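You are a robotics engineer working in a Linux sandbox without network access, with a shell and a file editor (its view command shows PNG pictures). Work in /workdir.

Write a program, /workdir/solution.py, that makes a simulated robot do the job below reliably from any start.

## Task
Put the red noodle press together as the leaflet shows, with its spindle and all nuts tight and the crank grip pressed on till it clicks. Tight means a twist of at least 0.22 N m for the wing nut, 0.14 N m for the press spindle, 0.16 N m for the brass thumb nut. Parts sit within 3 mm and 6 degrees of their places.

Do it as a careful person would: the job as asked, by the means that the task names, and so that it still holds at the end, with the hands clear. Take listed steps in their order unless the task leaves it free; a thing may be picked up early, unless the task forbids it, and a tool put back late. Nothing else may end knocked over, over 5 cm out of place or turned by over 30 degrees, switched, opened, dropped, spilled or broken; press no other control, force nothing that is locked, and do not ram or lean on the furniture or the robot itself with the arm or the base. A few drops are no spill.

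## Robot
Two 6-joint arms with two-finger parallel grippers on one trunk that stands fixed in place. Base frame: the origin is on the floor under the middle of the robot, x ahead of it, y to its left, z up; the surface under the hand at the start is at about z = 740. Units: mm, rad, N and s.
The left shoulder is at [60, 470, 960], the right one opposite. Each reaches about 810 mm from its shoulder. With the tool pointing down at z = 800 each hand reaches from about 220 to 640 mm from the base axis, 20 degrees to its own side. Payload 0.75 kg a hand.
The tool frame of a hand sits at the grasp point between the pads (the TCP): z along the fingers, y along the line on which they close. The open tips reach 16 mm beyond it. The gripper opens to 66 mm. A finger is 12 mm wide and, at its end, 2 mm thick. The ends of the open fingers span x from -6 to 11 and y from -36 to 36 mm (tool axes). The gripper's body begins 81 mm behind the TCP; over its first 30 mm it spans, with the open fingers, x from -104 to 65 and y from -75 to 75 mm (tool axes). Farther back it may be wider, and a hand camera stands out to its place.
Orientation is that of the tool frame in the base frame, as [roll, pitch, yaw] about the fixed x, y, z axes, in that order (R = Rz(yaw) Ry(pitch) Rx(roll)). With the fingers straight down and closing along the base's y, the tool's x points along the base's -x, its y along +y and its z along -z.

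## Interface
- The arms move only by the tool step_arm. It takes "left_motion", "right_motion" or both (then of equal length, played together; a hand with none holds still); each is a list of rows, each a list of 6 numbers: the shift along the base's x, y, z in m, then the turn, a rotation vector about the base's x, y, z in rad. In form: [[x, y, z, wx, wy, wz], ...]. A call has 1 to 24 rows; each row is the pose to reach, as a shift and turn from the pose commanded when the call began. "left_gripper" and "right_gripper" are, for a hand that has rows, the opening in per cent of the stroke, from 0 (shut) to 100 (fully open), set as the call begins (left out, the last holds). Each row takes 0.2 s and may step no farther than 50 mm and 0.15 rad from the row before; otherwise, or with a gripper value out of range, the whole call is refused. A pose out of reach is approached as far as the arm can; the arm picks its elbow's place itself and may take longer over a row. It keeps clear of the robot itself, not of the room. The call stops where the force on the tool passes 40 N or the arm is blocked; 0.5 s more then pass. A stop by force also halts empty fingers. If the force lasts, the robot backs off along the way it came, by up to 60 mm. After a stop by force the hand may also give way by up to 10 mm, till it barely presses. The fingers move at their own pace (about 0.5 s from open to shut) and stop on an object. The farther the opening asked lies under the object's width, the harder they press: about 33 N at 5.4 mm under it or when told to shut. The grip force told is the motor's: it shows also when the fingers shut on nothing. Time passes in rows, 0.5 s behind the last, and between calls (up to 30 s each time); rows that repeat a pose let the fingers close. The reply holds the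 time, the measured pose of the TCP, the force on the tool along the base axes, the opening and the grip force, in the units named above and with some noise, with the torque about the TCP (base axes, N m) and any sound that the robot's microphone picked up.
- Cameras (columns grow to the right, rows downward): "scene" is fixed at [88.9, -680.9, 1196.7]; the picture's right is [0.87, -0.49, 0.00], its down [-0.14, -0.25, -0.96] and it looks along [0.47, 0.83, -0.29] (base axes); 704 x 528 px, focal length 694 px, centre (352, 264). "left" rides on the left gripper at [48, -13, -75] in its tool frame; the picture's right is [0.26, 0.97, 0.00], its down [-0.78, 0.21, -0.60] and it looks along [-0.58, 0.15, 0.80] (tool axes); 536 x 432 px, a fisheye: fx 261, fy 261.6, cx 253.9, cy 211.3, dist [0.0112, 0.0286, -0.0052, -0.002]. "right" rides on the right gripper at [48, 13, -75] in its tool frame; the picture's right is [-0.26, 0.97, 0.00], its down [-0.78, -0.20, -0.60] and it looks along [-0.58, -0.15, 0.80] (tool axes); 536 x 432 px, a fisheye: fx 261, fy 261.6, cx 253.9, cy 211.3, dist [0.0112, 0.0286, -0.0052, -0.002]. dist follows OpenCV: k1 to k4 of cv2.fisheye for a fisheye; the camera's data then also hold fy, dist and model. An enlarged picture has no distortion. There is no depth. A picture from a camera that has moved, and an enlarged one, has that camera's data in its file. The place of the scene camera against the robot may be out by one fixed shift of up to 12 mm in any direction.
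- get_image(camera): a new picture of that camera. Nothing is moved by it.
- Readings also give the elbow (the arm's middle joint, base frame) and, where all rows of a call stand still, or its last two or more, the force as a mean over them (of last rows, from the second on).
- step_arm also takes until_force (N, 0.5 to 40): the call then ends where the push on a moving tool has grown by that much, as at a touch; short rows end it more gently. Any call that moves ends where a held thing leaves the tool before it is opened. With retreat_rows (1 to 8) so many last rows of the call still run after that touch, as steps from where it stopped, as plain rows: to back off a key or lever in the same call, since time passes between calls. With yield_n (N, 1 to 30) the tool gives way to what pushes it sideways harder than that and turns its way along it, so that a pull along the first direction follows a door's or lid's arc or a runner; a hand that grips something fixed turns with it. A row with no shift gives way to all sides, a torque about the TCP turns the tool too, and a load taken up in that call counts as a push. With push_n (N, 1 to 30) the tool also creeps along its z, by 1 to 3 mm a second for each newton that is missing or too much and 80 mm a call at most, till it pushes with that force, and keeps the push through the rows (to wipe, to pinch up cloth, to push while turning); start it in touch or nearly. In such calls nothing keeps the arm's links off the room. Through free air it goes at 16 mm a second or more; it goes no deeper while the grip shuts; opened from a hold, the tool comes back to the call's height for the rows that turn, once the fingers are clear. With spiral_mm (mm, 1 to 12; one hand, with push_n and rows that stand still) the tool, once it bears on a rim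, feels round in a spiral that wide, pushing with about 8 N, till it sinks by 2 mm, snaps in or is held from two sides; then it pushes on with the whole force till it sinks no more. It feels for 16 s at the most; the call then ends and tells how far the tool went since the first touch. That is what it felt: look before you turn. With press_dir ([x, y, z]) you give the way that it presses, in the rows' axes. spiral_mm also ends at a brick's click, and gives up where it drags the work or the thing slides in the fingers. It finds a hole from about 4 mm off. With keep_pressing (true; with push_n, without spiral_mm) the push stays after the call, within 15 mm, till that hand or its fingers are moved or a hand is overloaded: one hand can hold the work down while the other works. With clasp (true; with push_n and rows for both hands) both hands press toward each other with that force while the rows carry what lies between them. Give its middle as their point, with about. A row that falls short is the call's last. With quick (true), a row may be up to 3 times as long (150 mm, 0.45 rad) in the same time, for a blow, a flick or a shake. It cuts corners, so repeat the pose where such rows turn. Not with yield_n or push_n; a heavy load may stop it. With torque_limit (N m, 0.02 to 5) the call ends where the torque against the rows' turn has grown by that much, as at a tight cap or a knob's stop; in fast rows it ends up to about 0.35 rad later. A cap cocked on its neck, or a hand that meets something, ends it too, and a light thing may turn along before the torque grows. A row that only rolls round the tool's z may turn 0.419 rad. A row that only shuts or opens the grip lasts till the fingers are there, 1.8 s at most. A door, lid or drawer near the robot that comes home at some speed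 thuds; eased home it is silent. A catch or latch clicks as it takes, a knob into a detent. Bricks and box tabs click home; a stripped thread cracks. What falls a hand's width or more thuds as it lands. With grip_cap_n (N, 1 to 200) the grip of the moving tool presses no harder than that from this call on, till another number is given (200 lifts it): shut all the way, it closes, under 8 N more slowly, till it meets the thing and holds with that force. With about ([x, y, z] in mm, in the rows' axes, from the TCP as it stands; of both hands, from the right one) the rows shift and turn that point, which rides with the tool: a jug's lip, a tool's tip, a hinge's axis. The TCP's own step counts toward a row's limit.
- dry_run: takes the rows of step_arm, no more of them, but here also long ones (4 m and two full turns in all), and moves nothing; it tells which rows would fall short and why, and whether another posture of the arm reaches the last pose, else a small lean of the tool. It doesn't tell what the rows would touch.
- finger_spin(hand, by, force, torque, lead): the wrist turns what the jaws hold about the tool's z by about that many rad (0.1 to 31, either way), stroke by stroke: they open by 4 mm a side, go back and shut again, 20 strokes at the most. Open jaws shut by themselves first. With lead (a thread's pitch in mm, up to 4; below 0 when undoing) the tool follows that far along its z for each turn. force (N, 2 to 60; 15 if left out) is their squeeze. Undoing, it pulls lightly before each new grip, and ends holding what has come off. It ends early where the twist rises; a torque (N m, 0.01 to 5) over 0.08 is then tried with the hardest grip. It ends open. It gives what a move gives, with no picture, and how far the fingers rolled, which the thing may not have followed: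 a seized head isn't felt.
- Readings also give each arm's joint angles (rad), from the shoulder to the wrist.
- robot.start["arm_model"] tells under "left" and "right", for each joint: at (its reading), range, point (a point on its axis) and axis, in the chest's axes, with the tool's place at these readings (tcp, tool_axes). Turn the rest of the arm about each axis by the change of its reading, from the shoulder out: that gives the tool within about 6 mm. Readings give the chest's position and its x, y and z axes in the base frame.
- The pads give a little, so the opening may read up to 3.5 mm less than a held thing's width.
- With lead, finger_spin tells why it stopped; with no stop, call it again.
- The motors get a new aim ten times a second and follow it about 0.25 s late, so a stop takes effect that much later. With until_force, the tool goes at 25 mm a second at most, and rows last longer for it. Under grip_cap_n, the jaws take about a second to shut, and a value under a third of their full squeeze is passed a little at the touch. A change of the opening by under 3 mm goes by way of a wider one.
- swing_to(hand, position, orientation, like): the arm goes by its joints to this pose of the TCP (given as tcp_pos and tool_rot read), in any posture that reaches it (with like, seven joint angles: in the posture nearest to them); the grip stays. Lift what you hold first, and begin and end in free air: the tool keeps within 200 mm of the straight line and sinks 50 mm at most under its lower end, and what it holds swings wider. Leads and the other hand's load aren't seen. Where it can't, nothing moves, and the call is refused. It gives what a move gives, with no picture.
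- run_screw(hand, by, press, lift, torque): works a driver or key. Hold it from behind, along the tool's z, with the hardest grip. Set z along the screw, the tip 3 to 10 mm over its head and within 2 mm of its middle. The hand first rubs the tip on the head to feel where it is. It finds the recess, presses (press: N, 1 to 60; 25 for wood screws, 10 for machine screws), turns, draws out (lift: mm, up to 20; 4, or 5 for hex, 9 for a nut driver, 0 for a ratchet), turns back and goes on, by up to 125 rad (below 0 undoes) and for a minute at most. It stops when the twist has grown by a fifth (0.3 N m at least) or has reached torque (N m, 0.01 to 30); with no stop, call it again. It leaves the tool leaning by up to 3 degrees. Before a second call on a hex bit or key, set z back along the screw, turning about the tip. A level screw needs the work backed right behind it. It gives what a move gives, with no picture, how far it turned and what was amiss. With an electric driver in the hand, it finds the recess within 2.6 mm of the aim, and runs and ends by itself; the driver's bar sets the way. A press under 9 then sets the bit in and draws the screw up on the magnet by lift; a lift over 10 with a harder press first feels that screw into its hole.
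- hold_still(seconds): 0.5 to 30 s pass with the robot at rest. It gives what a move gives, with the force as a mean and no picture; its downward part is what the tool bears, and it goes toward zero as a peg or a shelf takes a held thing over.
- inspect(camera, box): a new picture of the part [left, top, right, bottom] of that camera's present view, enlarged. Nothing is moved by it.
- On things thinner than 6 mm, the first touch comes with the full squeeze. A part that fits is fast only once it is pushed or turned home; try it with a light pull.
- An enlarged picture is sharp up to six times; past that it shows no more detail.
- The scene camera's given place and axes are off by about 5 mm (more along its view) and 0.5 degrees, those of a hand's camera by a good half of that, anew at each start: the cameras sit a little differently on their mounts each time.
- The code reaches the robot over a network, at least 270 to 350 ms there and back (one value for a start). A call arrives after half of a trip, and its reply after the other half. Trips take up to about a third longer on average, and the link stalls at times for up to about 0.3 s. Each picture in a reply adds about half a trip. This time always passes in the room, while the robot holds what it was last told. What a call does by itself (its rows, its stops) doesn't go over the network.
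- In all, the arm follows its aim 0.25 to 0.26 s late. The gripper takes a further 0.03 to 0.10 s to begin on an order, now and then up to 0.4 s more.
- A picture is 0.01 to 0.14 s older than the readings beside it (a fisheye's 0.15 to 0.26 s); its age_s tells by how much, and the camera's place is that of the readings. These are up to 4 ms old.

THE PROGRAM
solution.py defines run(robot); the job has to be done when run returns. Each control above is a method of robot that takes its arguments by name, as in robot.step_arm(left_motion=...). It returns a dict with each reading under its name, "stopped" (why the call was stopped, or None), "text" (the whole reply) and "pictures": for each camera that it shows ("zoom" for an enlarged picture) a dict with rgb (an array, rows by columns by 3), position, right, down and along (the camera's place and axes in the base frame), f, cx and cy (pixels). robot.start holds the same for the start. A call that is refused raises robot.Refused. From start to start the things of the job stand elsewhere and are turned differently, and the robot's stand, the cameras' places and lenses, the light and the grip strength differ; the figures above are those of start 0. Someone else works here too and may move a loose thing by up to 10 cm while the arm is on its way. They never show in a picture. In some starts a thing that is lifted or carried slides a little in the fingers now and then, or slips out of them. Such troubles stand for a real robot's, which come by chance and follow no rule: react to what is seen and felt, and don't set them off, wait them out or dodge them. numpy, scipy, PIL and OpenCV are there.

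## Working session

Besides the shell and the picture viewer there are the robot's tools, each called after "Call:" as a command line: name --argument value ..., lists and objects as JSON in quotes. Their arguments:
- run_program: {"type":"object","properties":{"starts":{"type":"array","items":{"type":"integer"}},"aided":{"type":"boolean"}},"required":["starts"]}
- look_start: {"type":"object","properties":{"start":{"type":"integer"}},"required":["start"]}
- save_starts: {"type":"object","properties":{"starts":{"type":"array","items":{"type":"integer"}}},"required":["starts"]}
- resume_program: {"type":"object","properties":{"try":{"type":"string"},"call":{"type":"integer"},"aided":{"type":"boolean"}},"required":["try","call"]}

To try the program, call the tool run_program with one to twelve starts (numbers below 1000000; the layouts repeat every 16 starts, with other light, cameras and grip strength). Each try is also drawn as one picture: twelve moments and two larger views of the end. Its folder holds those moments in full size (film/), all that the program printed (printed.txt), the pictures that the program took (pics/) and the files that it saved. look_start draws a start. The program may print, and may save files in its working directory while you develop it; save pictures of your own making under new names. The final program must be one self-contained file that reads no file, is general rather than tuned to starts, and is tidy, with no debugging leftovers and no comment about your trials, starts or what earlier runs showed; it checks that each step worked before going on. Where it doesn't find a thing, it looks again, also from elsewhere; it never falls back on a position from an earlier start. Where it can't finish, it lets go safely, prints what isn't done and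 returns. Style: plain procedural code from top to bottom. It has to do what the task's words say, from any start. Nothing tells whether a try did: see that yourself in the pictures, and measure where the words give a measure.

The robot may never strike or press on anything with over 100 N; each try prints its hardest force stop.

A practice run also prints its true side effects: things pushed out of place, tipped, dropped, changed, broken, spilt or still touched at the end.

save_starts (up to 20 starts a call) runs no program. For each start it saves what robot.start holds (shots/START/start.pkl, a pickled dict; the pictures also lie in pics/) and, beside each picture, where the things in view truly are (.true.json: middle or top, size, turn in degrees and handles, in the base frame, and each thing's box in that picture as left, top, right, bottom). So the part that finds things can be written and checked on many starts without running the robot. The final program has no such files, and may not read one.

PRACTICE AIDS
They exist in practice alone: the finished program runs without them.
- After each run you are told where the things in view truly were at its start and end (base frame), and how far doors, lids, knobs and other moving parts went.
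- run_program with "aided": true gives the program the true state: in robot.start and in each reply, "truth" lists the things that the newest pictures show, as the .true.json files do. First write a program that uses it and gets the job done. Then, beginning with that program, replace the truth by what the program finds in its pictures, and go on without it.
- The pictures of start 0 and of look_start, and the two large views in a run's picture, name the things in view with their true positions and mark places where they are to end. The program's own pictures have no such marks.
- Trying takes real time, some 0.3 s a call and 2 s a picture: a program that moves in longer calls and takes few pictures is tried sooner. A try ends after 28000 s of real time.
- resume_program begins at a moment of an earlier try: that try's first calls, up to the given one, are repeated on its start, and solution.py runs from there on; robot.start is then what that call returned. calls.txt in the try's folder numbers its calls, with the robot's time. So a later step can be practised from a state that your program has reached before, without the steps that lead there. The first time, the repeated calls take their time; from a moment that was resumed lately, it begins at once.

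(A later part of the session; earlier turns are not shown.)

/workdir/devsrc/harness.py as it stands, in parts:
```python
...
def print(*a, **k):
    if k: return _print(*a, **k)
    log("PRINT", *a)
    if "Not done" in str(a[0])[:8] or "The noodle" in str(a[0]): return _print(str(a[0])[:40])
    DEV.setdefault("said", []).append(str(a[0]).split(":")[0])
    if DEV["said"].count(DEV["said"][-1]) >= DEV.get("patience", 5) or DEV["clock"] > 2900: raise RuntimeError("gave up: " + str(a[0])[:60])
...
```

Call:
run_program --starts '[167,168,169,170,171,172,173,174,175,176,177,178]'

```text
start 167: the program ran to its end; ended at 1941 s after 909 calls; force stops 0; side effects: none; picture: runs/032_start167/film.png
truly, at the start (base frame, mm): blue catch sieve middle [308.0, 15.0, 748.0], turned 15.0 degrees; brass noodle die middle [412.0, -33.0, 754.0], turned -111.0 degrees; orange sealing ring middle [455.0, 210.0, 743.0], turned -80.0 degrees; steel dough barrel middle [587.0, 229.0, 777.0], turned 49.0 degrees; white piston middle [466.0, 295.0, 757.0], turned -134.0 degrees; red cross head middle [306.0, 257.0, 750.0], turned 122.0 degrees; black hand wheel middle [544.0, -118.0, 755.0], turned 68.0 degrees; wing nut middle [377.0, -129.0, 751.0], turned -79.0 degrees; wing nut middle [397.0, 121.0, 751.0], turned -48.0 degrees; press spindle middle [451.0, -118.0, 811.0], turned -90.0 degrees; brass thumb nut middle [611.0, 68.0, 750.0], turned 41.0 degrees; wooden crank grip middle [306.0, 161.0, 758.0], turned -85.0 degrees; green cracker tub middle [331.0, -227.0, 774.0], turned -101.0 degrees; blue cracker tub middle [426.0, -227.0, 774.0], turned -83.0 degrees; red cracker tub middle [331.0, -315.0, 774.0], turned -110.0 degrees; yellow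 cracker tub middle [426.0, -315.0, 774.0], turned -92.0 degrees
truly, at the end (base frame, mm): blue catch sieve middle [485.0, 76.0, 756.0], turned -90.0 degrees; brass noodle die middle [512.0, 77.0, 820.0], turned -112.0 degrees; orange sealing ring middle [512.0, 78.0, 825.0], turned -91.0 degrees; steel dough barrel middle [512.0, 78.0, 866.0], turned 99.0 degrees; white piston middle [513.0, 78.0, 901.0], turned 117.0 degrees; red cross head middle [512.0, 78.0, 950.0], turned -90.0 degrees; black hand wheel middle [512.0, 77.0, 1033.0], turned 120.0 degrees; wing nut middle [511.0, 19.0, 967.0], turned -38.0 degrees; wing nut middle [511.0, 135.0, 967.0], turned -24.0 degrees; press spindle middle [512.0, 78.0, 987.0], turned -61.0 degrees; brass thumb nut middle [512.0, 78.0, 1050.0], turned -59.0 degrees; wooden crank grip middle [492.0, 113.0, 1047.0], turned 38.0 degrees; brown carton left bottom flap middle [324.0, -460.0, 748.0], turned to 0.0 degrees (shut 90.0, open 0.0); brown carton front bottom flap middle [320.0, -495.0, 742.0], turned to 0.0 degrees (shut 90.0, open 0.0); red cracker tub middle [331.0, -315.0, 774.0], turned -110.0 degrees; brown carton left wall middle [406.0, -460.0, 748.0], turned to 2.0 degrees (shut 90.0, open 0.0)
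truly, parts that move: brown carton left bottom flap turns from 90 (shut) to 0 (open) degrees: 0 at the start, 0 to 0 on the way, 0 at the end; brown carton front bottom flap turns from 90 (shut) to 0 (open) degrees: 0 at the start, 0 to 0 on the way, 0 at the end; brown carton left wall turns from 90 (shut) to 0 (open) degrees: 2 at the start, 2 to 2 on the way, 2 at the end
The noodle press is put together.

start 168: the program ran to its end; ended at 3273 s after 1243 calls; force stops 0; side effects: none; picture: runs/032_start168/film.png
truly, at the start (base frame, mm): blue catch sieve middle [303.0, 156.0, 749.0], turned 9.0 degrees; brass noodle die middle [308.0, 284.0, 754.0], turned 88.0 degrees; orange sealing ring middle [402.0, 171.0, 743.0], turned -64.0 degrees; steel dough barrel middle [597.0, 312.0, 777.0], turned -160.0 degrees; white piston middle [619.0, 423.0, 757.0], turned 126.0 degrees; red cross head middle [359.0, 362.0, 750.0], turned -12.0 degrees; black hand wheel middle [591.0, -20.0, 755.0], turned -172.0 degrees; wing nut middle [596.0, 165.0, 751.0], turned -99.0 degrees; wing nut middle [385.0, 261.0, 751.0], turned -132.0 degrees; press spindle middle [451.0, -18.0, 811.0], turned -90.0 degrees; brass thumb nut middle [370.0, 26.0, 750.0], turned -54.0 degrees; wooden crank grip middle [380.0, -34.0, 758.0], turned 65.0 degrees; green cracker tub middle [331.0, -127.0, 774.0], turned -101.0 degrees; blue cracker tub middle [426.0, -127.0, 774.0], turned -83.0 degrees; red cracker tub middle [331.0, -215.0, 774.0], turned -110.0 degrees; yellow cracker tub middle [426.0, -215.0, 774.0], turned -92.0 degrees
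truly, at the end (base frame, mm): blue catch sieve middle [485.0, 176.0, 756.0], turned -90.0 degrees; brass noodle die middle [512.0, 177.0, 820.0], turned -114.0 degrees; orange sealing ring middle [512.0, 176.0, 825.0], turned 37.0 degrees; steel dough barrel middle [512.0, 176.0, 866.0], turned -78.0 degrees; white piston middle [512.0, 177.0, 901.0], turned 14.0 degrees; red cross head middle [511.0, 176.0, 950.0], turned -91.0 degrees; black hand wheel middle [511.0, 176.0, 1033.0], turned -168.0 degrees; wing nut middle [511.0, 119.0, 967.0], turned -151.0 degrees; wing nut middle [511.0, 235.0, 967.0], turned 124.0 degrees; press spindle middle [511.0, 176.0, 987.0], turned -82.0 degrees; brass thumb nut middle [511.0, 176.0, 1050.0], turned -58.0 degrees; wooden crank grip middle [472.0, 168.0, 1047.0], turned 36.0 degrees; brown carton back bottom flap middle [320.0, -545.0, 751.0], turned to 0.0 degrees (shut 90.0, open 0.0); brown carton front bottom flap middle [320.0, -395.0, 742.0], turned to 0.0 degrees (shut 90.0, open 0.0); brown carton left bottom flap middle [324.0, -360.0, 748.0], turned to 0.0 degrees (shut 90.0, open 0.0); brown carton back wall middle [406.0, -545.0, 751.0], turned to 178.0 degrees (shut 90.0, open 0.0)
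truly, parts that move: brown carton back bottom flap turns from 90 (shut) to 0 (open) degrees: 0 at the start, 0 to 0 on the way, 0 at the end; brown carton front bottom flap turns from 90 (shut) to 0 (open) degrees: 0 at the start, 0 to 0 on the way, 0 at the end; brown carton left bottom flap turns from 90 (shut) to 0 (open) degrees: 0 at the start, 0 to 0 on the way, 0 at the end; brown carton back wall turns from 90 (shut) to 0 (open) degrees: 178 at the start, 178 to 178 on the way, 178 at the end
The noodle press is put together.

start 169: the program ran to its end; ended at 1577 s after 672 calls; force stops 0; side effects: none; picture: runs/032_start169/film.png
truly, at the start (base frame, mm): blue catch sieve middle [302.0, 239.0, 748.0], turned -171.0 degrees; brass noodle die middle [403.0, 291.0, 754.0], turned 151.0 degrees; orange sealing ring middle [602.0, 195.0, 743.0], turned -28.0 degrees; steel dough barrel middle [620.0, 306.0, 777.0], turned 113.0 degrees; white piston middle [541.0, 330.0, 757.0], turned -77.0 degrees; red cross head middle [370.0, 388.0, 750.0], turned -17.0 degrees; black hand wheel middle [561.0, 15.0, 755.0], turned -19.0 degrees; wing nut middle [289.0, 47.0, 751.0], turned 50.0 degrees; wing nut middle [381.0, 114.0, 751.0], turned -41.0 degrees; press spindle middle [451.0, -18.0, 811.0], turned -90.0 degrees; brass thumb nut middle [345.0, -22.0, 750.0], turned -4.0 degrees; wooden crank grip middle [366.0, 64.0, 758.0], turned -42.0 degrees; green cracker tub middle [331.0, -127.0, 774.0], turned -101.0 degrees; blue cracker tub middle [426.0, -127.0, 774.0], turned -83.0 degrees; red cracker tub middle [331.0, -215.0, 774.0], turned -110.0 degrees; yellow cracker tub middle [426.0, -215.0, 774.0], turned -92.0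 degrees
truly, at the end (base frame, mm): blue catch sieve middle [485.0, 178.0, 756.0], turned -90.0 degrees; brass noodle die middle [512.0, 176.0, 820.0], turned -70.0 degrees; orange sealing ring middle [511.0, 176.0, 825.0], turned 58.0 degrees; steel dough barrel middle [512.0, 176.0, 866.0], turned -146.0 degrees; white piston middle [513.0, 176.0, 901.0], turned -77.0 degrees; red cross head middle [512.0, 177.0, 950.0], turned -90.0 degrees; black hand wheel middle [512.0, 178.0, 1033.0], turned -169.0 degrees; wing nut middle [511.0, 235.0, 967.0], turned 122.0 degrees; wing nut middle [511.0, 119.0, 967.0], turned -52.0 degrees; press spindle middle [512.0, 177.0, 987.0], turned -81.0 degrees; brass thumb nut middle [512.0, 177.0, 1050.0], turned -19.0 degrees; wooden crank grip middle [472.0, 170.0, 1047.0], turned -104.0 degrees; brown carton back bottom flap middle [320.0, -545.0, 751.0], turned to 0.0 degrees (shut 90.0, open 0.0); brown carton front bottom flap middle [320.0, -395.0, 742.0], turned to 0.0 degrees (shut 90.0, open 0.0); brown carton left bottom flap middle [324.0, -360.0, 748.0], turned to 0.0 degrees (shut 90.0, open 0.0); brown carton back wall middle [406.0, -545.0, 751.0], turned to 178.0 degrees (shut 90.0, open 0.0)
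truly, parts that move: brown carton back bottom flap turns from 90 (shut) to 0 (open) degrees: 0 at the start, 0 to 0 on the way, 0 at the end; brown carton front bottom flap turns from 90 (shut) to 0 (open) degrees: 0 at the start, 0 to 0 on the way, 0 at the end; brown carton left bottom flap turns from 90 (shut) to 0 (open) degrees: 0 at the start, 0 to 0 on the way, 0 at the end; brown carton back wall turns from 90 (shut) to 0 (open) degrees: 178 at the start, 178 to 178 on the way, 178 at the end
The noodle press is put together.

start 170: the program ran to its end; ended at 2001 s after 950 calls; force stops 0; side effects: none; picture: runs/032_start170/film.png
truly, at the start (base frame, mm): blue catch sieve middle [394.0, 77.0, 748.0], turned 116.0 degrees; brass noodle die middle [404.0, 188.0, 754.0], turned -74.0 degrees; orange sealing ring middle [632.0, 79.0, 743.0], turned -8.0 degrees; steel dough barrel middle [586.0, 230.0, 777.0], turned -75.0 degrees; white piston middle [496.0, 285.0, 757.0], turned -160.0 degrees; red cross head middle [354.0, 294.0, 750.0], turned -3.0 degrees; black hand wheel middle [623.0, -85.0, 755.0], turned -112.0 degrees; wing nut middle [272.0, -84.0, 751.0], turned -99.0 degrees; wing nut middle [386.0, -139.0, 751.0], turned -60.0 degrees; press spindle middle [451.0, -118.0, 811.0], turned -90.0 degrees; brass thumb nut middle [386.0, -39.0, 750.0], turned -53.0 degrees; wooden crank grip middle [327.0, 169.0, 758.0], turned 132.0 degrees; green cracker tub middle [331.0, -227.0, 774.0], turned -101.0 degrees; blue cracker tub middle [426.0, -227.0, 774.0], turned -83.0 degrees; red cracker tub middle [331.0, -315.0, 774.0], turned -110.0 degrees; yellow cracker tub middle [426.0, -315.0, 774.0], turned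 -92.0 degrees
truly, at the end (base frame, mm): blue catch sieve middle [485.0, 76.0, 756.0], turned -90.0 degrees; brass noodle die middle [512.0, 77.0, 820.0], turned -119.0 degrees; orange sealing ring middle [512.0, 77.0, 825.0], turned 45.0 degrees; steel dough barrel middle [512.0, 77.0, 866.0], turned -105.0 degrees; white piston middle [513.0, 77.0, 901.0], turned 92.0 degrees; red cross head middle [512.0, 76.0, 950.0], turned -90.0 degrees; black hand wheel middle [512.0, 76.0, 1033.0], turned -52.0 degrees; wing nut middle [511.0, 135.0, 967.0], turned -25.0 degrees; wing nut middle [511.0, 19.0, 967.0], turned -49.0 degrees; press spindle middle [512.0, 76.0, 987.0], turned -52.0 degrees; brass thumb nut middle [512.0, 76.0, 1050.0], turned -51.0 degrees; wooden crank grip middle [537.0, 45.0, 1047.0], turned 81.0 degrees; brown carton left bottom flap middle [324.0, -460.0, 748.0], turned to 0.0 degrees (shut 90.0, open 0.0); brown carton front bottom flap middle [320.0, -495.0, 742.0], turned to 0.0 degrees (shut 90.0, open 0.0); red cracker tub middle [331.0, -315.0, 774.0], turned -110.0 degrees; brown carton left wall middle [406.0, -460.0, 748.0], turned to 2.0 degrees (shut 90.0, open 0.0)
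truly, parts that move: brown carton left bottom flap turns from 90 (shut) to 0 (open) degrees: 0 at the start, 0 to 0 on the way, 0 at the end; brown carton front bottom flap turns from 90 (shut) to 0 (open) degrees: 0 at the start, 0 to 0 on the way, 0 at the end; brown carton left wall turns from 90 (shut) to 0 (open) degrees: 2 at the start, 2 to 2 on the way, 2 at the end
die: the left hand was stopped: stopped in row 9 (left hand): the held thing left the tool; the commanded pose is now the measured one
ring: the left hand was stopped: stopped in row 9 (left hand): the held thing left the tool; the commanded pose is now the measured one
The noodle press is put together.

start 171: the program ran to its end; ended at 1927 s after 913 calls; force stops 0; side effects: none; picture: runs/032_start171/film.png
truly, at the start (base frame, mm): blue catch sieve middle [324.0, -4.0, 748.0], turned -173.0 degrees; brass noodle die middle [284.0, 148.0, 754.0], turned -98.0 degrees; orange sealing ring middle [376.0, 175.0, 743.0], turned -63.0 degrees; steel dough barrel middle [612.0, 274.0, 777.0], turned 130.0 degrees; white piston middle [628.0, 144.0, 757.0], turned 167.0 degrees; red cross head middle [344.0, 292.0, 750.0], turned 3.0 degrees; black hand wheel middle [548.0, -103.0, 755.0], turned -62.0 degrees; wing nut middle [286.0, -140.0, 751.0], turned -116.0 degrees; wing nut middle [380.0, 101.0, 751.0], turned -149.0 degrees; press spindle middle [451.0, -118.0, 811.0], turned -90.0 degrees; brass thumb nut middle [620.0, 5.0, 750.0], turned 140.0 degrees; wooden crank grip middle [415.0, 29.0, 758.0], turned 177.0 degrees; green cracker tub middle [331.0, -227.0, 774.0], turned -101.0 degrees; blue cracker tub middle [426.0, -227.0, 774.0], turned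 -83.0 degrees; red cracker tub middle [331.0, -315.0, 774.0], turned -110.0 degrees; yellow cracker tub middle [426.0, -315.0, 774.0], turned -92.0 degrees
truly, at the end (base frame, mm): blue catch sieve middle [485.0, 76.0, 756.0], turned -90.0 degrees; brass noodle die middle [511.0, 78.0, 820.0], turned 72.0 degrees; orange sealing ring middle [511.0, 78.0, 825.0], turned -134.0 degrees; steel dough barrel middle [510.0, 78.0, 866.0], turned 100.0 degrees; white piston middle [510.0, 78.0, 901.0], turned -133.0 degrees; red cross head middle [512.0, 76.0, 950.0], turned 90.0 degrees; black hand wheel middle [512.0, 76.0, 1033.0], turned -157.0 degrees; wing nut middle [511.0, 19.0, 967.0], turned -39.0 degrees; wing nut middle [511.0, 135.0, 967.0], turned 146.0 degrees; press spindle middle [512.0, 76.0, 987.0], turned -61.0 degrees; brass thumb nut middle [512.0, 76.0, 1050.0], turned 116.0 degrees; wooden crank grip middle [475.0, 60.0, 1047.0], turned 122.0 degrees; brown carton left bottom flap middle [324.0, -460.0, 748.0], turned to 0.0 degrees (shut 90.0, open 0.0); brown carton front bottom flap middle [320.0, -495.0, 742.0], turned to 0.0 degrees (shut 90.0, open 0.0); red cracker tub middle [331.0, -315.0, 774.0], turned -110.0 degrees; brown carton left wall middle [406.0, -460.0, 748.0], turned to 2.0 degrees (shut 90.0, open 0.0)
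truly, parts that move: brown carton left bottom flap turns from 90 (shut) to 0 (open) degrees: 0 at the start, 0 to 0 on the way, 0 at the end; brown carton front bottom flap turns from 90 (shut) to 0 (open) degrees: 0 at the start, 0 to 0 on the way, 0 at the end; brown carton left wall turns from 90 (shut) to 0 (open) degrees: 2 at the start, 2 to 2 on the way, 2 at the end
The noodle press is put together.

start 172: the program ran to its end; ended at 1421 s after 666 calls; force stops 0; side effects: none; picture: runs/032_start172/film.png
truly, at the start (base frame, mm): blue catch sieve middle [248.0, 252.0, 749.0], turned 7.0 degrees; brass noodle die middle [358.0, 285.0, 754.0], turned -175.0 degrees; orange sealing ring middle [557.0, 167.0, 743.0], turned -164.0 degrees; steel dough barrel middle [569.0, 312.0, 777.0], turned -137.0 degrees; white piston middle [410.0, 381.0, 757.0], turned 95.0 degrees; red cross head middle [316.0, 442.0, 750.0], turned 0.0 degrees; black hand wheel middle [525.0, 53.0, 755.0], turned -96.0 degrees; wing nut middle [320.0, 68.0, 751.0], turned 18.0 degrees; wing nut middle [267.0, 121.0, 751.0], turned 136.0 degrees; press spindle middle [401.0, 32.0, 811.0], turned -90.0 degrees; brass thumb nut middle [360.0, 205.0, 750.0], turned 174.0 degrees; wooden crank grip middle [346.0, 372.0, 758.0], turned -100.0 degrees; green cracker tub middle [281.0, -77.0, 774.0], turned -101.0 degrees; blue cracker tub middle [376.0, -77.0, 774.0], turned -83.0 degrees; red cracker tub middle [281.0, -165.0, 774.0], turned -110.0 degrees; yellow cracker tub middle [376.0, -165.0, 774.0], turned -92.0 degrees
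truly, at the end (base frame, mm): blue catch sieve middle [435.0, 225.0, 756.0], turned -89.0 degrees; brass noodle die middle [461.0, 226.0, 820.0], turned 153.0 degrees; orange sealing ring middle [462.0, 226.0, 825.0], turned 24.0 degrees; steel dough barrel middle [462.0, 226.0, 866.0], turned -47.0 degrees; white piston middle [462.0, 226.0, 901.0], turned 114.0 degrees; red cross head middle [462.0, 226.0, 950.0], turned -90.0 degrees; black hand wheel middle [462.0, 226.0, 1033.0], turned 150.0 degrees; wing nut middle [461.0, 285.0, 967.0], turned -37.0 degrees; wing nut middle [461.0, 169.0, 967.0], turned -78.0 degrees; press spindle middle [462.0, 226.0, 987.0], turned -32.0 degrees; brass thumb nut middle [462.0, 226.0, 1050.0], turned 98.0 degrees; wooden crank grip middle [427.0, 246.0, 1047.0], turned 143.0 degrees; brown carton back bottom flap middle [270.0, -495.0, 751.0], turned to 0.0 degrees (shut 90.0, open 0.0); brown carton back wall middle [356.0, -495.0, 751.0], turned to 178.0 degrees (shut 90.0, open 0.0); brown carton front bottom flap middle [270.0, -345.0, 742.0], turned to 0.0 degrees (shut 90.0, open 0.0); brown carton left bottom flap middle [274.0, -310.0, 748.0], turned to 0.0 degrees (shut 90.0, open 0.0)
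truly, parts that move: brown carton back bottom flap turns from 90 (shut) to 0 (open) degrees: 0 at the start, 0 to 0 on the way, 0 at the end; brown carton back wall turns from 90 (shut) to 0 (open) degrees: 178 at the start, 178 to 178 on the way, 178 at the end; brown carton front bottom flap turns from 90 (shut) to 0 (open) degrees: 0 at the start, 0 to 0 on the way, 0 at the end; brown carton back top flap turns from 90 (shut) to 0 (open) degrees: 0 at the start, 0 to 0 on the way, 0 at the end; brown carton left bottom flap turns from 90 (shut) to 0 (open) degrees: 0 at the start, 0 to 0 on the way, 0 at the end
The noodle press is put together.

start 173: the program ran to its end; ended at 2547 s after 996 calls; force stops 4, the hardest at 41 N; side effects: none; picture: runs/032_start173/film.png
truly, at the start (base frame, mm): blue catch sieve middle [306.0, 75.0, 748.0], turned -137.0 degrees; brass noodle die middle [311.0, 215.0, 754.0], turned -70.0 degrees; orange sealing ring middle [422.0, 181.0, 743.0], turned 98.0 degrees; steel dough barrel middle [513.0, 221.0, 777.0], turned -16.0 degrees; white piston middle [622.0, 108.0, 757.0], turned 156.0 degrees; red cross head middle [368.0, 285.0, 750.0], turned -2.0 degrees; black hand wheel middle [584.0, -94.0, 755.0], turned -108.0 degrees; wing nut middle [371.0, -121.0, 751.0], turned 68.0 degrees; wing nut middle [408.0, 71.0, 751.0], turned -96.0 degrees; press spindle middle [451.0, -118.0, 811.0], turned -90.0 degrees; brass thumb nut middle [281.0, -32.0, 750.0], turned -24.0 degrees; wooden crank grip middle [565.0, 304.0, 758.0], turned 45.0 degrees; green cracker tub middle [331.0, -227.0, 774.0], turned -101.0 degrees; blue cracker tub middle [426.0, -227.0, 774.0], turned -83.0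 degrees; red cracker tub middle [331.0, -315.0, 774.0], turned -110.0 degrees; yellow cracker tub middle [426.0, -315.0, 774.0], turned -92.0 degrees
truly, at the end (base frame, mm): blue catch sieve middle [485.0, 77.0, 757.0], turned -90.0 degrees; brass noodle die middle [512.0, 77.0, 820.0], turned -140.0 degrees; orange sealing ring middle [512.0, 77.0, 825.0], turned 69.0 degrees; steel dough barrel middle [511.0, 76.0, 866.0], turned -27.0 degrees; white piston middle [511.0, 76.0, 901.0], turned -137.0 degrees; red cross head middle [511.0, 78.0, 950.0], turned 90.0 degrees; black hand wheel middle [584.0, -94.0, 755.0], turned -108.0 degrees; wing nut middle [511.0, 135.0, 967.0], turned 118.0 degrees; wing nut middle [348.0, 60.0, 748.0], turned 137.0 degrees; press spindle middle [451.0, -118.0, 811.0], turned -90.0 degrees; brass thumb nut middle [281.0, -32.0, 750.0], turned -24.0 degrees; wooden crank grip middle [565.0, 304.0, 758.0], turned 45.0 degrees; brown carton left bottom flap middle [324.0, -460.0, 748.0], turned to 0.0 degrees (shut 90.0, open 0.0); brown carton front bottom flap middle [320.0, -495.0, 742.0], turned to 0.0 degrees (shut 90.0, open 0.0); red cracker tub middle [331.0, -315.0, 774.0], turned -110.0 degrees; brown carton left wall middle [406.0, -460.0, 748.0], turned to 2.0 degrees (shut 90.0, open 0.0)
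truly, parts that move: brown carton left bottom flap turns from 90 (shut) to 0 (open) degrees: 0 at the start, 0 to 0 on the way, 0 at the end; brown carton front bottom flap turns from 90 (shut) to 0 (open) degrees: 0 at the start, 0 to 0 on the way, 0 at the end; brown carton left wall turns from 90 (shut) to 0 (open) degrees: 2 at the start, 2 to 2 on the way, 2 at the end
piston: the piston has shifted in the fingers
cross head: the cross head has shifted in the fingers
wing nut 2: the wing nut was no longer where it had been
wing nut 2: the wing nut was no longer where it had been
wing nut 2: the wing nut was no longer where it had been
wing nut 2: the left hand was stopped: stopped in row 1 (left hand): the force on the tool passed its limit at 40 N (the readings are from after the stop); the commanded pose is now the measured one
wing nut 2: the left hand stays 6 mm off its goal
wing nut 2: the left hand stays 5 mm off its goal
wing nut 2: the left hand stays 6 mm off its goal
wing nut 2: the left hand was stopped: stopped in row 1 (left hand): the force on the tool passed its limit at 40 N (the readings are from after the stop); the commanded pose is now the measured one
wing nut 2: the left hand was stopped: stopped in row 2 (left hand): the force on the tool passed its limit at 41 N (the readings are from after the stop); the commanded pose is now the measured one
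wing nut 2: the left hand was stopped: stopped in row 1 (left hand): the force on the tool passed its limit at 40 N (the readings are from after the stop); the commanded pose is now the measured one
wing nut 2: the left hand stays 8 mm off its goal
wing nut 2: the fingers closed to 0 mm on the wing nut
Not done: wing nut 2, spindle, wheel, thumb nut, crank grip

start 174: the program ran to its end; ended at 1800 s after 875 calls; force stops 0; side effects: none; picture: runs/032_start174/film.png
truly, at the start (base frame, mm): blue catch sieve middle [321.0, -40.0, 748.0], turned -13.0 degrees; brass noodle die middle [307.0, 114.0, 754.0], turned -149.0 degrees; orange sealing ring middle [408.0, 130.0, 743.0], turned 138.0 degrees; steel dough barrel middle [499.0, 219.0, 777.0], turned 122.0 degrees; white piston middle [600.0, 146.0, 757.0], turned -8.0 degrees; red cross head middle [374.0, 240.0, 750.0], turned 3.0 degrees; black hand wheel middle [567.0, -135.0, 755.0], turned 24.0 degrees; wing nut middle [346.0, -186.0, 751.0], turned -125.0 degrees; wing nut middle [458.0, -90.0, 751.0], turned 171.0 degrees; press spindle middle [451.0, -168.0, 811.0], turned -90.0 degrees; brass thumb nut middle [403.0, -73.0, 750.0], turned -74.0 degrees; wooden crank grip middle [416.0, -218.0, 758.0], turned -12.0 degrees; green cracker tub middle [331.0, -277.0, 774.0], turned -101.0 degrees; blue cracker tub middle [426.0, -277.0, 774.0], turned -83.0 degrees; red cracker tub middle [331.0, -365.0, 774.0], turned -110.0 degrees; yellow cracker tub middle [426.0, -365.0, 774.0], turned -92.0 degrees
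truly, at the end (base frame, mm): blue catch sieve middle [485.0, 29.0, 756.0], turned -91.0 degrees; brass noodle die middle [511.0, 28.0, 820.0], turned 22.0 degrees; orange sealing ring middle [511.0, 28.0, 825.0], turned 89.0 degrees; steel dough barrel middle [512.0, 28.0, 866.0], turned 74.0 degrees; white piston middle [512.0, 27.0, 901.0], turned 63.0 degrees; red cross head middle [511.0, 27.0, 950.0], turned 89.0 degrees; black hand wheel middle [510.0, 27.0, 1033.0], turned -46.0 degrees; wing nut middle [511.0, 85.0, 967.0], turned -54.0 degrees; wing nut middle [511.0, -31.0, 967.0], turned -124.0 degrees; press spindle middle [511.0, 27.0, 987.0], turned 39.0 degrees; brass thumb nut middle [511.0, 27.0, 1050.0], turned -47.0 degrees; wooden crank grip middle [539.0, -2.0, 1047.0], turned -138.0 degrees; red cracker tub middle [331.0, -365.0, 774.0], turned -110.0 degrees; brown carton left bottom flap middle [324.0, -510.0, 748.0], turned to 0.0 degrees (shut 90.0, open 0.0); brown carton front bottom flap middle [320.0, -545.0, 742.0], turned to 0.0 degrees (shut 90.0, open 0.0); yellow cracker tub middle [426.0, -365.0, 774.0], turned -92.0 degrees
truly, parts that move: brown carton left bottom flap turns from 90 (shut) to 0 (open) degrees: 0 at the start, 0 to 0 on the way, 0 at the end; brown carton front bottom flap turns from 90 (shut) to 0 (open) degrees: 0 at the start, 0 to 0 on the way, 0 at the end
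The noodle press is put together.

start 175: the program ran to its end; ended at 1641 s after 717 calls; force stops 0; side effects: none; picture: runs/032_start175/film.png
truly, at the start (base frame, mm): blue catch sieve middle [389.0, 189.0, 748.0], turned -94.0 degrees; brass noodle die middle [350.0, 383.0, 754.0], turned 54.0 degrees; orange sealing ring middle [567.0, 395.0, 743.0], turned -163.0 degrees; steel dough barrel middle [621.0, 177.0, 777.0], turned 7.0 degrees; white piston middle [466.0, 340.0, 757.0], turned -42.0 degrees; red cross head middle [635.0, 305.0, 750.0], turned 89.0 degrees; black hand wheel middle [583.0, 44.0, 755.0], turned 147.0 degrees; wing nut middle [313.0, 79.0, 751.0], turned 80.0 degrees; wing nut middle [560.0, -47.0, 751.0], turned 164.0 degrees; press spindle middle [451.0, -18.0, 811.0], turned -90.0 degrees; brass thumb nut middle [411.0, 111.0, 750.0], turned -172.0 degrees; wooden crank grip middle [286.0, 166.0, 758.0], turned -164.0 degrees; green cracker tub middle [331.0, -127.0, 774.0], turned -101.0 degrees; blue cracker tub middle [426.0, -127.0, 774.0], turned -83.0 degrees; red cracker tub middle [331.0, -215.0, 774.0], turned -110.0 degrees; yellow cracker tub middle [426.0, -215.0, 774.0], turned -92.0 degrees
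truly, at the end (base frame, mm): blue catch sieve middle [485.0, 175.0, 756.0], turned -90.0 degrees; brass noodle die middle [512.0, 178.0, 820.0], turned -57.0 degrees; orange sealing ring middle [512.0, 178.0, 825.0], turned 146.0 degrees; steel dough barrel middle [512.0, 177.0, 866.0], turned 86.0 degrees; white piston middle [512.0, 176.0, 901.0], turned -32.0 degrees; red cross head middle [511.0, 176.0, 950.0], turned 90.0 degrees; black hand wheel middle [511.0, 176.0, 1033.0], turned 96.0 degrees; wing nut middle [511.0, 235.0, 967.0], turned 146.0 degrees; wing nut middle [511.0, 119.0, 967.0], turned 147.0 degrees; press spindle middle [511.0, 176.0, 987.0], turned -79.0 degrees; brass thumb nut middle [511.0, 176.0, 1050.0], turned 150.0 degrees; wooden crank grip middle [507.0, 216.0, 1047.0], turned -41.0 degrees; brown carton back bottom flap middle [320.0, -545.0, 751.0], turned to 0.0 degrees (shut 90.0, open 0.0); brown carton front bottom flap middle [320.0, -395.0, 742.0], turned to 0.0 degrees (shut 90.0, open 0.0); brown carton left bottom flap middle [324.0, -360.0, 748.0], turned to 0.0 degrees (shut 90.0, open 0.0); brown carton back wall middle [406.0, -545.0, 751.0], turned to 178.0 degrees (shut 90.0, open 0.0)
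truly, parts that move: brown carton back bottom flap turns from 90 (shut) to 0 (open) degrees: 0 at the start, 0 to 0 on the way, 0 at the end; brown carton front bottom flap turns from 90 (shut) to 0 (open) degrees: 0 at the start, 0 to 0 on the way, 0 at the end; brown carton left bottom flap turns from 90 (shut) to 0 (open) degrees: 0 at the start, 0 to 0 on the way, 0 at the end; brown carton back wall turns from 90 (shut) to 0 (open) degrees: 178 at the start, 178 to 178 on the way, 178 at the end
The noodle press is put together.

start 176: the program ran to its end; ended at 1847 s after 871 calls; force stops 0; side effects: none; picture: runs/032_start176/film.png
truly, at the start (base frame, mm): blue catch sieve middle [325.0, 10.0, 748.0], turned -79.0 degrees; brass noodle die middle [335.0, 213.0, 754.0], turned -142.0 degrees; orange sealing ring middle [622.0, 35.0, 743.0], turned -49.0 degrees; steel dough barrel middle [520.0, 233.0, 777.0], turned -99.0 degrees; white piston middle [522.0, 313.0, 757.0], turned 45.0 degrees; red cross head middle [341.0, 312.0, 750.0], turned 2.0 degrees; black hand wheel middle [558.0, -96.0, 755.0], turned 12.0 degrees; wing nut middle [432.0, 132.0, 751.0], turned 20.0 degrees; wing nut middle [448.0, -55.0, 751.0], turned -21.0 degrees; press spindle middle [451.0, -118.0, 811.0], turned -90.0 degrees; brass thumb nut middle [410.0, 203.0, 750.0], turned 5.0 degrees; wooden crank grip middle [269.0, 251.0, 758.0], turned 124.0 degrees; green cracker tub middle [331.0, -227.0, 774.0], turned -101.0 degrees; blue cracker tub middle [426.0, -227.0, 774.0], turned -83.0 degrees; red cracker tub middle [331.0, -315.0, 774.0], turned -110.0 degrees; yellow cracker tub middle [426.0, -315.0, 774.0], turned -92.0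 degrees
truly, at the end (base frame, mm): blue catch sieve middle [485.0, 76.0, 756.0], turned -90.0 degrees; brass noodle die middle [512.0, 78.0, 820.0], turned 17.0 degrees; orange sealing ring middle [512.0, 78.0, 825.0], turned -89.0 degrees; steel dough barrel middle [512.0, 78.0, 866.0], turned -109.0 degrees; white piston middle [513.0, 78.0, 901.0], turned -15.0 degrees; red cross head middle [512.0, 77.0, 950.0], turned 90.0 degrees; wing nut middle [511.0, 19.0, 967.0], turned -32.0 degrees; wing nut middle [511.0, 135.0, 967.0], turned -121.0 degrees; press spindle middle [512.0, 77.0, 987.0], turned -52.0 degrees; brass thumb nut middle [512.0, 77.0, 1050.0], turned 154.0 degrees; wooden crank grip middle [486.0, 108.0, 1047.0], turned -119.0 degrees; brown carton left bottom flap middle [324.0, -460.0, 748.0], turned to 0.0 degrees (shut 90.0, open 0.0); brown carton front bottom flap middle [320.0, -495.0, 742.0], turned to 0.0 degrees (shut 90.0, open 0.0); red cracker tub middle [331.0, -315.0, 774.0], turned -110.0 degrees; brown carton left wall middle [406.0, -460.0, 748.0], turned to 2.0 degrees (shut 90.0, open 0.0); brown carton middle [406.0, -495.0, 742.0], turned -90.0 degrees
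truly, parts that move: brown carton left bottom flap turns from 90 (shut) to 0 (open) degrees: 0 at the start, 0 to 0 on the way, 0 at the end; brown carton front bottom flap turns from 90 (shut) to 0 (open) degrees: 0 at the start, 0 to 0 on the way, 0 at the end; brown carton left wall turns from 90 (shut) to 0 (open) degrees: 2 at the start, 2 to 2 on the way, 2 at the end
wheel: the left hand was stopped: stopped in row 8 (left hand): the held thing left the tool; the commanded pose is now the measured one
The noodle press is put together.

start 177: the program ran to its end; ended at 1840 s after 896 calls; force stops 0; side effects: none; picture: runs/032_start177/film.png
truly, at the start (base frame, mm): blue catch sieve middle [335.0, -55.0, 749.0], turned -3.0 degrees; brass noodle die middle [425.0, 70.0, 754.0], turned 25.0 degrees; orange sealing ring middle [249.0, 127.0, 743.0], turned -136.0 degrees; steel dough barrel middle [550.0, 162.0, 777.0], turned 57.0 degrees; white piston middle [621.0, 53.0, 757.0], turned -17.0 degrees; red cross head middle [335.0, 204.0, 750.0], turned 1.0 degrees; black hand wheel middle [577.0, -208.0, 755.0], turned -122.0 degrees; wing nut middle [310.0, -156.0, 751.0], turned -51.0 degrees; wing nut middle [335.0, 51.0, 751.0], turned 131.0 degrees; press spindle middle [451.0, -218.0, 811.0], turned -90.0 degrees; brass thumb nut middle [409.0, -108.0, 750.0], turned 55.0 degrees; wooden crank grip middle [624.0, 136.0, 758.0], turned 84.0 degrees; green cracker tub middle [331.0, -327.0, 774.0], turned -101.0 degrees; blue cracker tub middle [426.0, -327.0, 774.0], turned -83.0 degrees; red cracker tub middle [331.0, -415.0, 774.0], turned -110.0 degrees; purple cracker tub middle [521.0, -327.0, 774.0], turned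 -65.0 degrees
truly, at the end (base frame, mm): blue catch sieve middle [485.0, -25.0, 756.0], turned -87.0 degrees; brass noodle die middle [512.0, -23.0, 820.0], turned 6.0 degrees; orange sealing ring middle [512.0, -23.0, 825.0], turned 104.0 degrees; steel dough barrel middle [512.0, -23.0, 866.0], turned 36.0 degrees; white piston middle [512.0, -24.0, 901.0], turned 32.0 degrees; red cross head middle [511.0, -24.0, 950.0], turned 89.0 degrees; black hand wheel middle [510.0, -24.0, 1033.0], turned -44.0 degrees; wing nut middle [511.0, 35.0, 967.0], turned -18.0 degrees; wing nut middle [511.0, -81.0, 967.0], turned 70.0 degrees; press spindle middle [511.0, -24.0, 987.0], turned -136.0 degrees; brass thumb nut middle [511.0, -24.0, 1050.0], turned -176.0 degrees; wooden crank grip middle [539.0, -52.0, 1047.0], turned 129.0 degrees; red cracker tub middle [331.0, -415.0, 774.0], turned -110.0 degrees; green cracker tub middle [331.0, -327.0, 774.0], turned -101.0 degrees; yellow cracker tub middle [426.0, -415.0, 774.0], turned -92.0 degrees; brown carton left bottom flap middle [324.0, -560.0, 748.0], turned to 0.0 degrees (shut 90.0, open 0.0)
truly, parts that move: brown carton left bottom flap turns from 90 (shut) to 0 (open) degrees: 0 at the start, 0 to 0 on the way, 0 at the end
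The noodle press is put together.

start 178: the program ran to its end; ended at 1980 s after 910 calls; force stops 0; side effects: none; picture: runs/032_start178/film.png
truly, at the start (base frame, mm): blue catch sieve middle [359.0, -6.0, 748.0], turned -80.0 degrees; brass noodle die middle [313.0, 192.0, 754.0], turned -10.0 degrees; orange sealing ring middle [383.0, 97.0, 743.0], turned 42.0 degrees; steel dough barrel middle [602.0, 260.0, 777.0], turned -154.0 degrees; white piston middle [453.0, 250.0, 757.0], turned -32.0 degrees; red cross head middle [329.0, 283.0, 750.0], turned -2.0 degrees; black hand wheel middle [541.0, -111.0, 755.0], turned 162.0 degrees; wing nut middle [318.0, -130.0, 751.0], turned 100.0 degrees; wing nut middle [642.0, 40.0, 751.0], turned 51.0 degrees; press spindle middle [451.0, -118.0, 811.0], turned -90.0 degrees; brass thumb nut middle [593.0, 186.0, 750.0], turned -60.0 degrees; wooden crank grip middle [457.0, -48.0, 758.0], turned 103.0 degrees; green cracker tub middle [331.0, -227.0, 774.0], turned -101.0 degrees; blue cracker tub middle [426.0, -227.0, 774.0], turned -83.0 degrees; red cracker tub middle [331.0, -315.0, 774.0], turned -110.0 degrees; yellow cracker tub middle [426.0, -315.0, 774.0], turned -92.0 degrees
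truly, at the end (base frame, mm): blue catch sieve middle [485.0, 76.0, 756.0], turned -90.0 degrees; brass noodle die middle [512.0, 77.0, 820.0], turned -82.0 degrees; orange sealing ring middle [512.0, 76.0, 825.0], turned 0.0 degrees; steel dough barrel middle [512.0, 77.0, 866.0], turned -164.0 degrees; white piston middle [512.0, 77.0, 901.0], turned 108.0 degrees; red cross head middle [512.0, 76.0, 950.0], turned -90.0 degrees; black hand wheel middle [512.0, 76.0, 1033.0], turned 119.0 degrees; wing nut middle [511.0, 135.0, 967.0], turned 139.0 degrees; wing nut middle [511.0, 19.0, 967.0], turned 59.0 degrees; press spindle middle [512.0, 76.0, 987.0], turned -62.0 degrees; brass thumb nut middle [512.0, 76.0, 1050.0], turned -144.0 degrees; wooden crank grip middle [493.0, 111.0, 1047.0], turned 84.0 degrees; brown carton left bottom flap middle [324.0, -460.0, 748.0], turned to 0.0 degrees (shut 90.0, open 0.0); brown carton front bottom flap middle [320.0, -495.0, 742.0], turned to 0.0 degrees (shut 90.0, open 0.0); red cracker tub middle [331.0, -315.0, 774.0], turned -110.0 degrees; brown carton left wall middle [406.0, -460.0, 748.0], turned to 2.0 degrees (shut 90.0, open 0.0)
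truly, parts that move: brown carton left bottom flap turns from 90 (shut) to 0 (open) degrees: 0 at the start, 0 to 0 on the way, 0 at the end; brown carton front bottom flap turns from 90 (shut) to 0 (open) degrees: 0 at the start, 0 to 0 on the way, 0 at the end; brown carton left wall turns from 90 (shut) to 0 (open) degrees: 2 at the start, 2 to 2 on the way, 2 at the end
wing nut 2: the spindle doesn't go back into its block
The noodle press is put together.
```

```bash
cd /workdir; R=runs/032_start173; ls $R $R/film; ls $R/pics | grep png | wc -l; ls $R/pics | grep png | tail -130 | tr '\n' ' '; awk '{print $1":"$2":"substr($4,1,1)}' $R/calls.txt | awk 'NR>330 && NR%12==0' | tr '\n' ' '
```

```text
runs/032_start173:
calls.txt
film
film.png
pics
printed.txt
solution.py

runs/032_start173/film:
00_0s.png
01_43s.png
02_144s.png
03_228s.png
04_362s.png
05_560s.png
06_857s.png
07_1075s.png
08_1346s.png
09_1656s.png
10_2153s.png
11_2547s.png
322
607_zoom.png 610_zoom.png 612_zoom.png 614_zoom.png 616_zoom.png 618_zoom.png 620_zoom.png 623_zoom.png 625_zoom.png 627_zoom.png 629_zoom.png 632_zoom.png 634_zoom.png 636_zoom.png 639_zoom.png 641_zoom.png 643_zoom.png 645_zoom.png 647_zoom.png 649_zoom.png 651_zoom.png 653_zoom.png 655_zoom.png 658_zoom.png 660_zoom.png 662_zoom.png 664_zoom.png 666_zoom.png 668_zoom.png 670_zoom.png 674_zoom.png 687_zoom.png 694_zoom.png 696_zoom.png 708_zoom.png 714_zoom.png 716_zoom.png 730_zoom.png 732_zoom.png 734_zoom.png 736_zoom.png 738_zoom.png 740_zoom.png 743_zoom.png 745_zoom.png 747_zoom.png 749_zoom.png 751_zoom.png 753_zoom.png 757_zoom.png 765_zoom.png 767_zoom.png 769_zoom.png 771_zoom.png 773_zoom.png 775_zoom.png 778_zoom.png 780_zoom.png 782_zoom.png 784_zoom.png 786_zoom.png 788_zoom.png 792_zoom.png 802_zoom.png 804_zoom.png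 806_zoom.png 808_zoom.png 810_zoom.png 812_zoom.png 815_zoom.png 817_zoom.png 819_zoom.png 821_zoom.png 823_zoom.png 825_zoom.png 829_zoom.png 837_zoom.png 839_zoom.png 841_zoom.png 843_zoom.png 845_zoom.png 847_zoom.png 850_zoom.png 852_zoom.png 854_zoom.png 856_zoom.png 858_zoom.png 860_zoom.png 864_zoom.png 877_zoom.png 879_zoom.png 881_zoom.png 883_zoom.png 885_zoom.png 887_zoom.png 890_zoom.png 892_zoom.png 894_zoom.png 896_zoom.png 898_zoom.png 900_zoom.png 903_zoom.png 916_zoom.png 924_zoom.png 931_zoom.png 933_zoom.png 935_zoom.png 937_zoom.png 939_zoom.png 941_zoom.png 944_zoom.png 946_zoom.png 948_zoom.png 951_zoom.png 954_zoom.png 956_zoom.png 958_zoom.png 971_zoom.png 973_zoom.png 975_zoom.png 977_zoom.png 979_zoom.png 981_zoom.png 984_zoom.png 986_zoom.png 988_zoom.png 991_zoom.png 993_zoom.png 995_zoom.png 998_zoom.png 336:727.0:s 348:742.1:s 360:761.6:s 372:780.6:s 384:795.6:s 396:825.2:s 408:844.5:i 420:902.5:s 432:933.9:s 444:953.6:i 456:1012.7:s 468:1039.7:i 480:1091.3:i 492:1145.9:s 504:1169.9:i 516:1237.9:s 528:1258.0:s 540:1288.2:s 552:1343.0:i 564:1392.5:i 576:1421.3:s 588:1473.3:i 600:1494.4:i 612:1548.0:i 624:1577.6:s 636:1609.0:s 648:1625.3:s 660:1648.2:s 672:1666.5:i 684:1689.1:s 696:1746.1:i 708:1767.8:i 720:1789.8:s 732:1848.6:s 744:1867.4:i 756:1888.5:s 768:1949.2:s 780:1970.7:i 792:2020.6:s 804:2051.2:s 816:2070.9:s 828:2090.5:i 840:2153.4:s 852:2172.3:s 864:2193.5:s 876:2214.8:i 888:2268.1:i 900:2296.7:s 912:2319.9:s 924:2373.0:s 936:2400.1:s 948:2420.1:s 960:2443.6:i 972:2466.3:s 984:2525.7:i 996:2546.6:s 
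```

View /workdir/runs/032_start173/film.png

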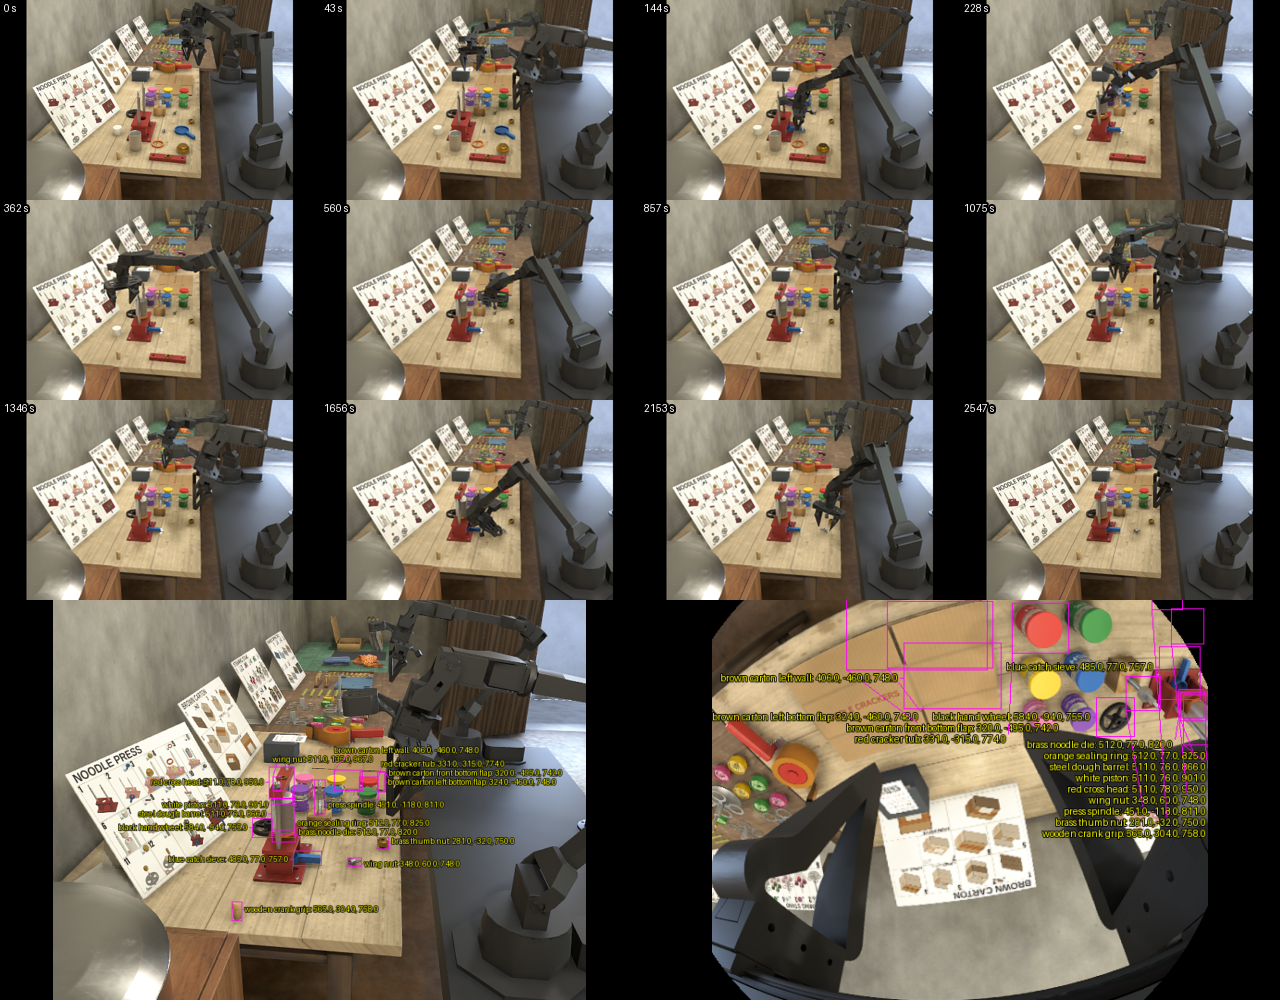

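View /workdir/runs/032_start176/film.png

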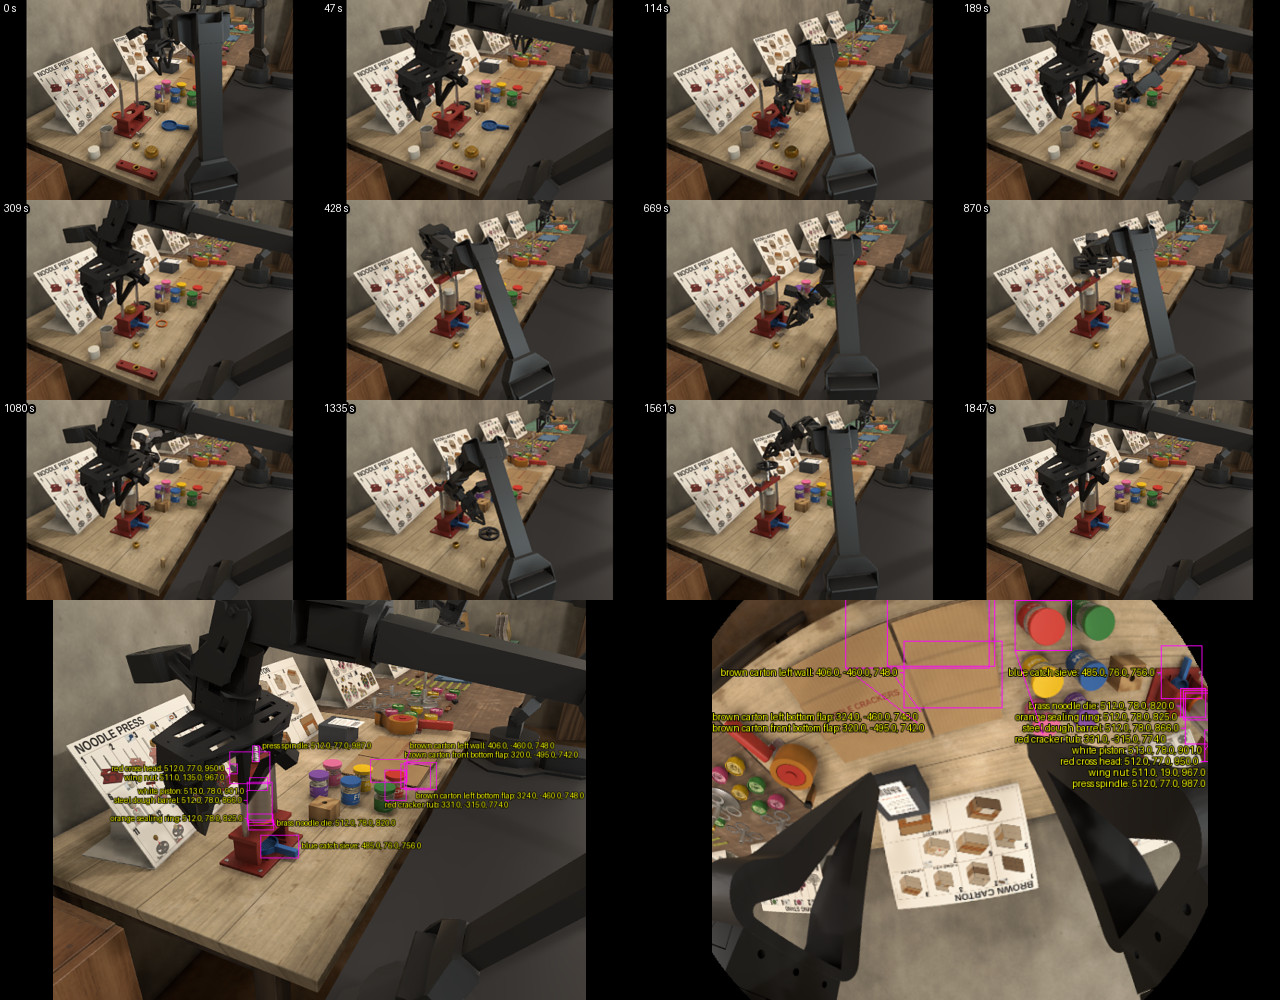

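```bash
cd /workdir; R=runs/032_start173; ls $R/pics | grep png | awk -F_ '$1>=385 && $1<=610 {printf "%s ", $1}'; echo; python3 - <<'E'
import json,glob,re,numpy as np
R='/workdir/runs/032_start173/pics/'
for f in sorted(glob.glob(R+'*.json')):
    n=int(f.split('/')[-1].split('_')[0])
    if 395<=n<=1000 and 'true' not in f:
        d=json.load(open(f)); p=np.array(d['position']); a=np.array(d['along'])
        if p[2]<900: print(n,p.round(),a.round(2),round(d['f']))
E
ls runs/032_start176/pics | grep png | tail -6
```

```text
395 413 431 433 437 440 442 444 446 448 450 453 455 457 461 463 465 467 470 472 474 476 478 480 482 484 486 488 492 494 496 499 501 503 505 508 510 512 515 517 519 521 524 526 528 530 532 534 537 539 541 543 546 548 550 553 555 557 559 563 565 567 569 571 573 575 577 579 581 584 586 588 592 594 596 598 600 602 604 607 610 
437 [375. -24. 860.] [ 0.26  0.86 -0.44] 1024
476 [469. 105. 890.] [-0.56 -0.28 -0.78] 1002
569 [469. 105. 890.] [-0.55 -0.29 -0.78] 997
674 [466. 111. 886.] [-0.54 -0.35 -0.77] 982
687 [378. 100. 865.] [-0.48 -0.36 -0.8 ] 1066
694 [433. 162. 817.] [-0.68 -0.73 -0.08] 976
696 [382.  96. 893.] [-0.44 -0.41 -0.8 ] 1020
708 [358. 123. 859.] [-0.28 -0.58 -0.77] 1073
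714 [431. 163. 820.] [-0.68 -0.73 -0.08] 967
716 [428. 166. 813.] [-0.68 -0.73 -0.06] 986
757 [339. 125. 887.] [-0.03 -0.13 -0.99] 1010
792 [355. 194. 814.] [-0.25 -0.97 -0.07] 1011
829 [329. 110. 897.] [ 0.03 -0.01 -1.  ] 1021
864 [350. 188. 826.] [-0.23 -0.96 -0.17] 998
903 [302. 121. 889.] [ 0.01 -0.63 -0.77] 1018
916 [288.  90. 865.] [ 0.53 -0.21 -0.82] 1040
924 [212. 104. 830.] [ 0.96 -0.19 -0.22] 988
958 [209. 106. 828.] [ 0.96 -0.17 -0.22] 999
998 [284.  88. 893.] [ 0.56 -0.13 -0.82] 1012
902_zoom.png
904_zoom.png
906_zoom.png
916_zoom.png
930_zoom.png
932_zoom.png
```

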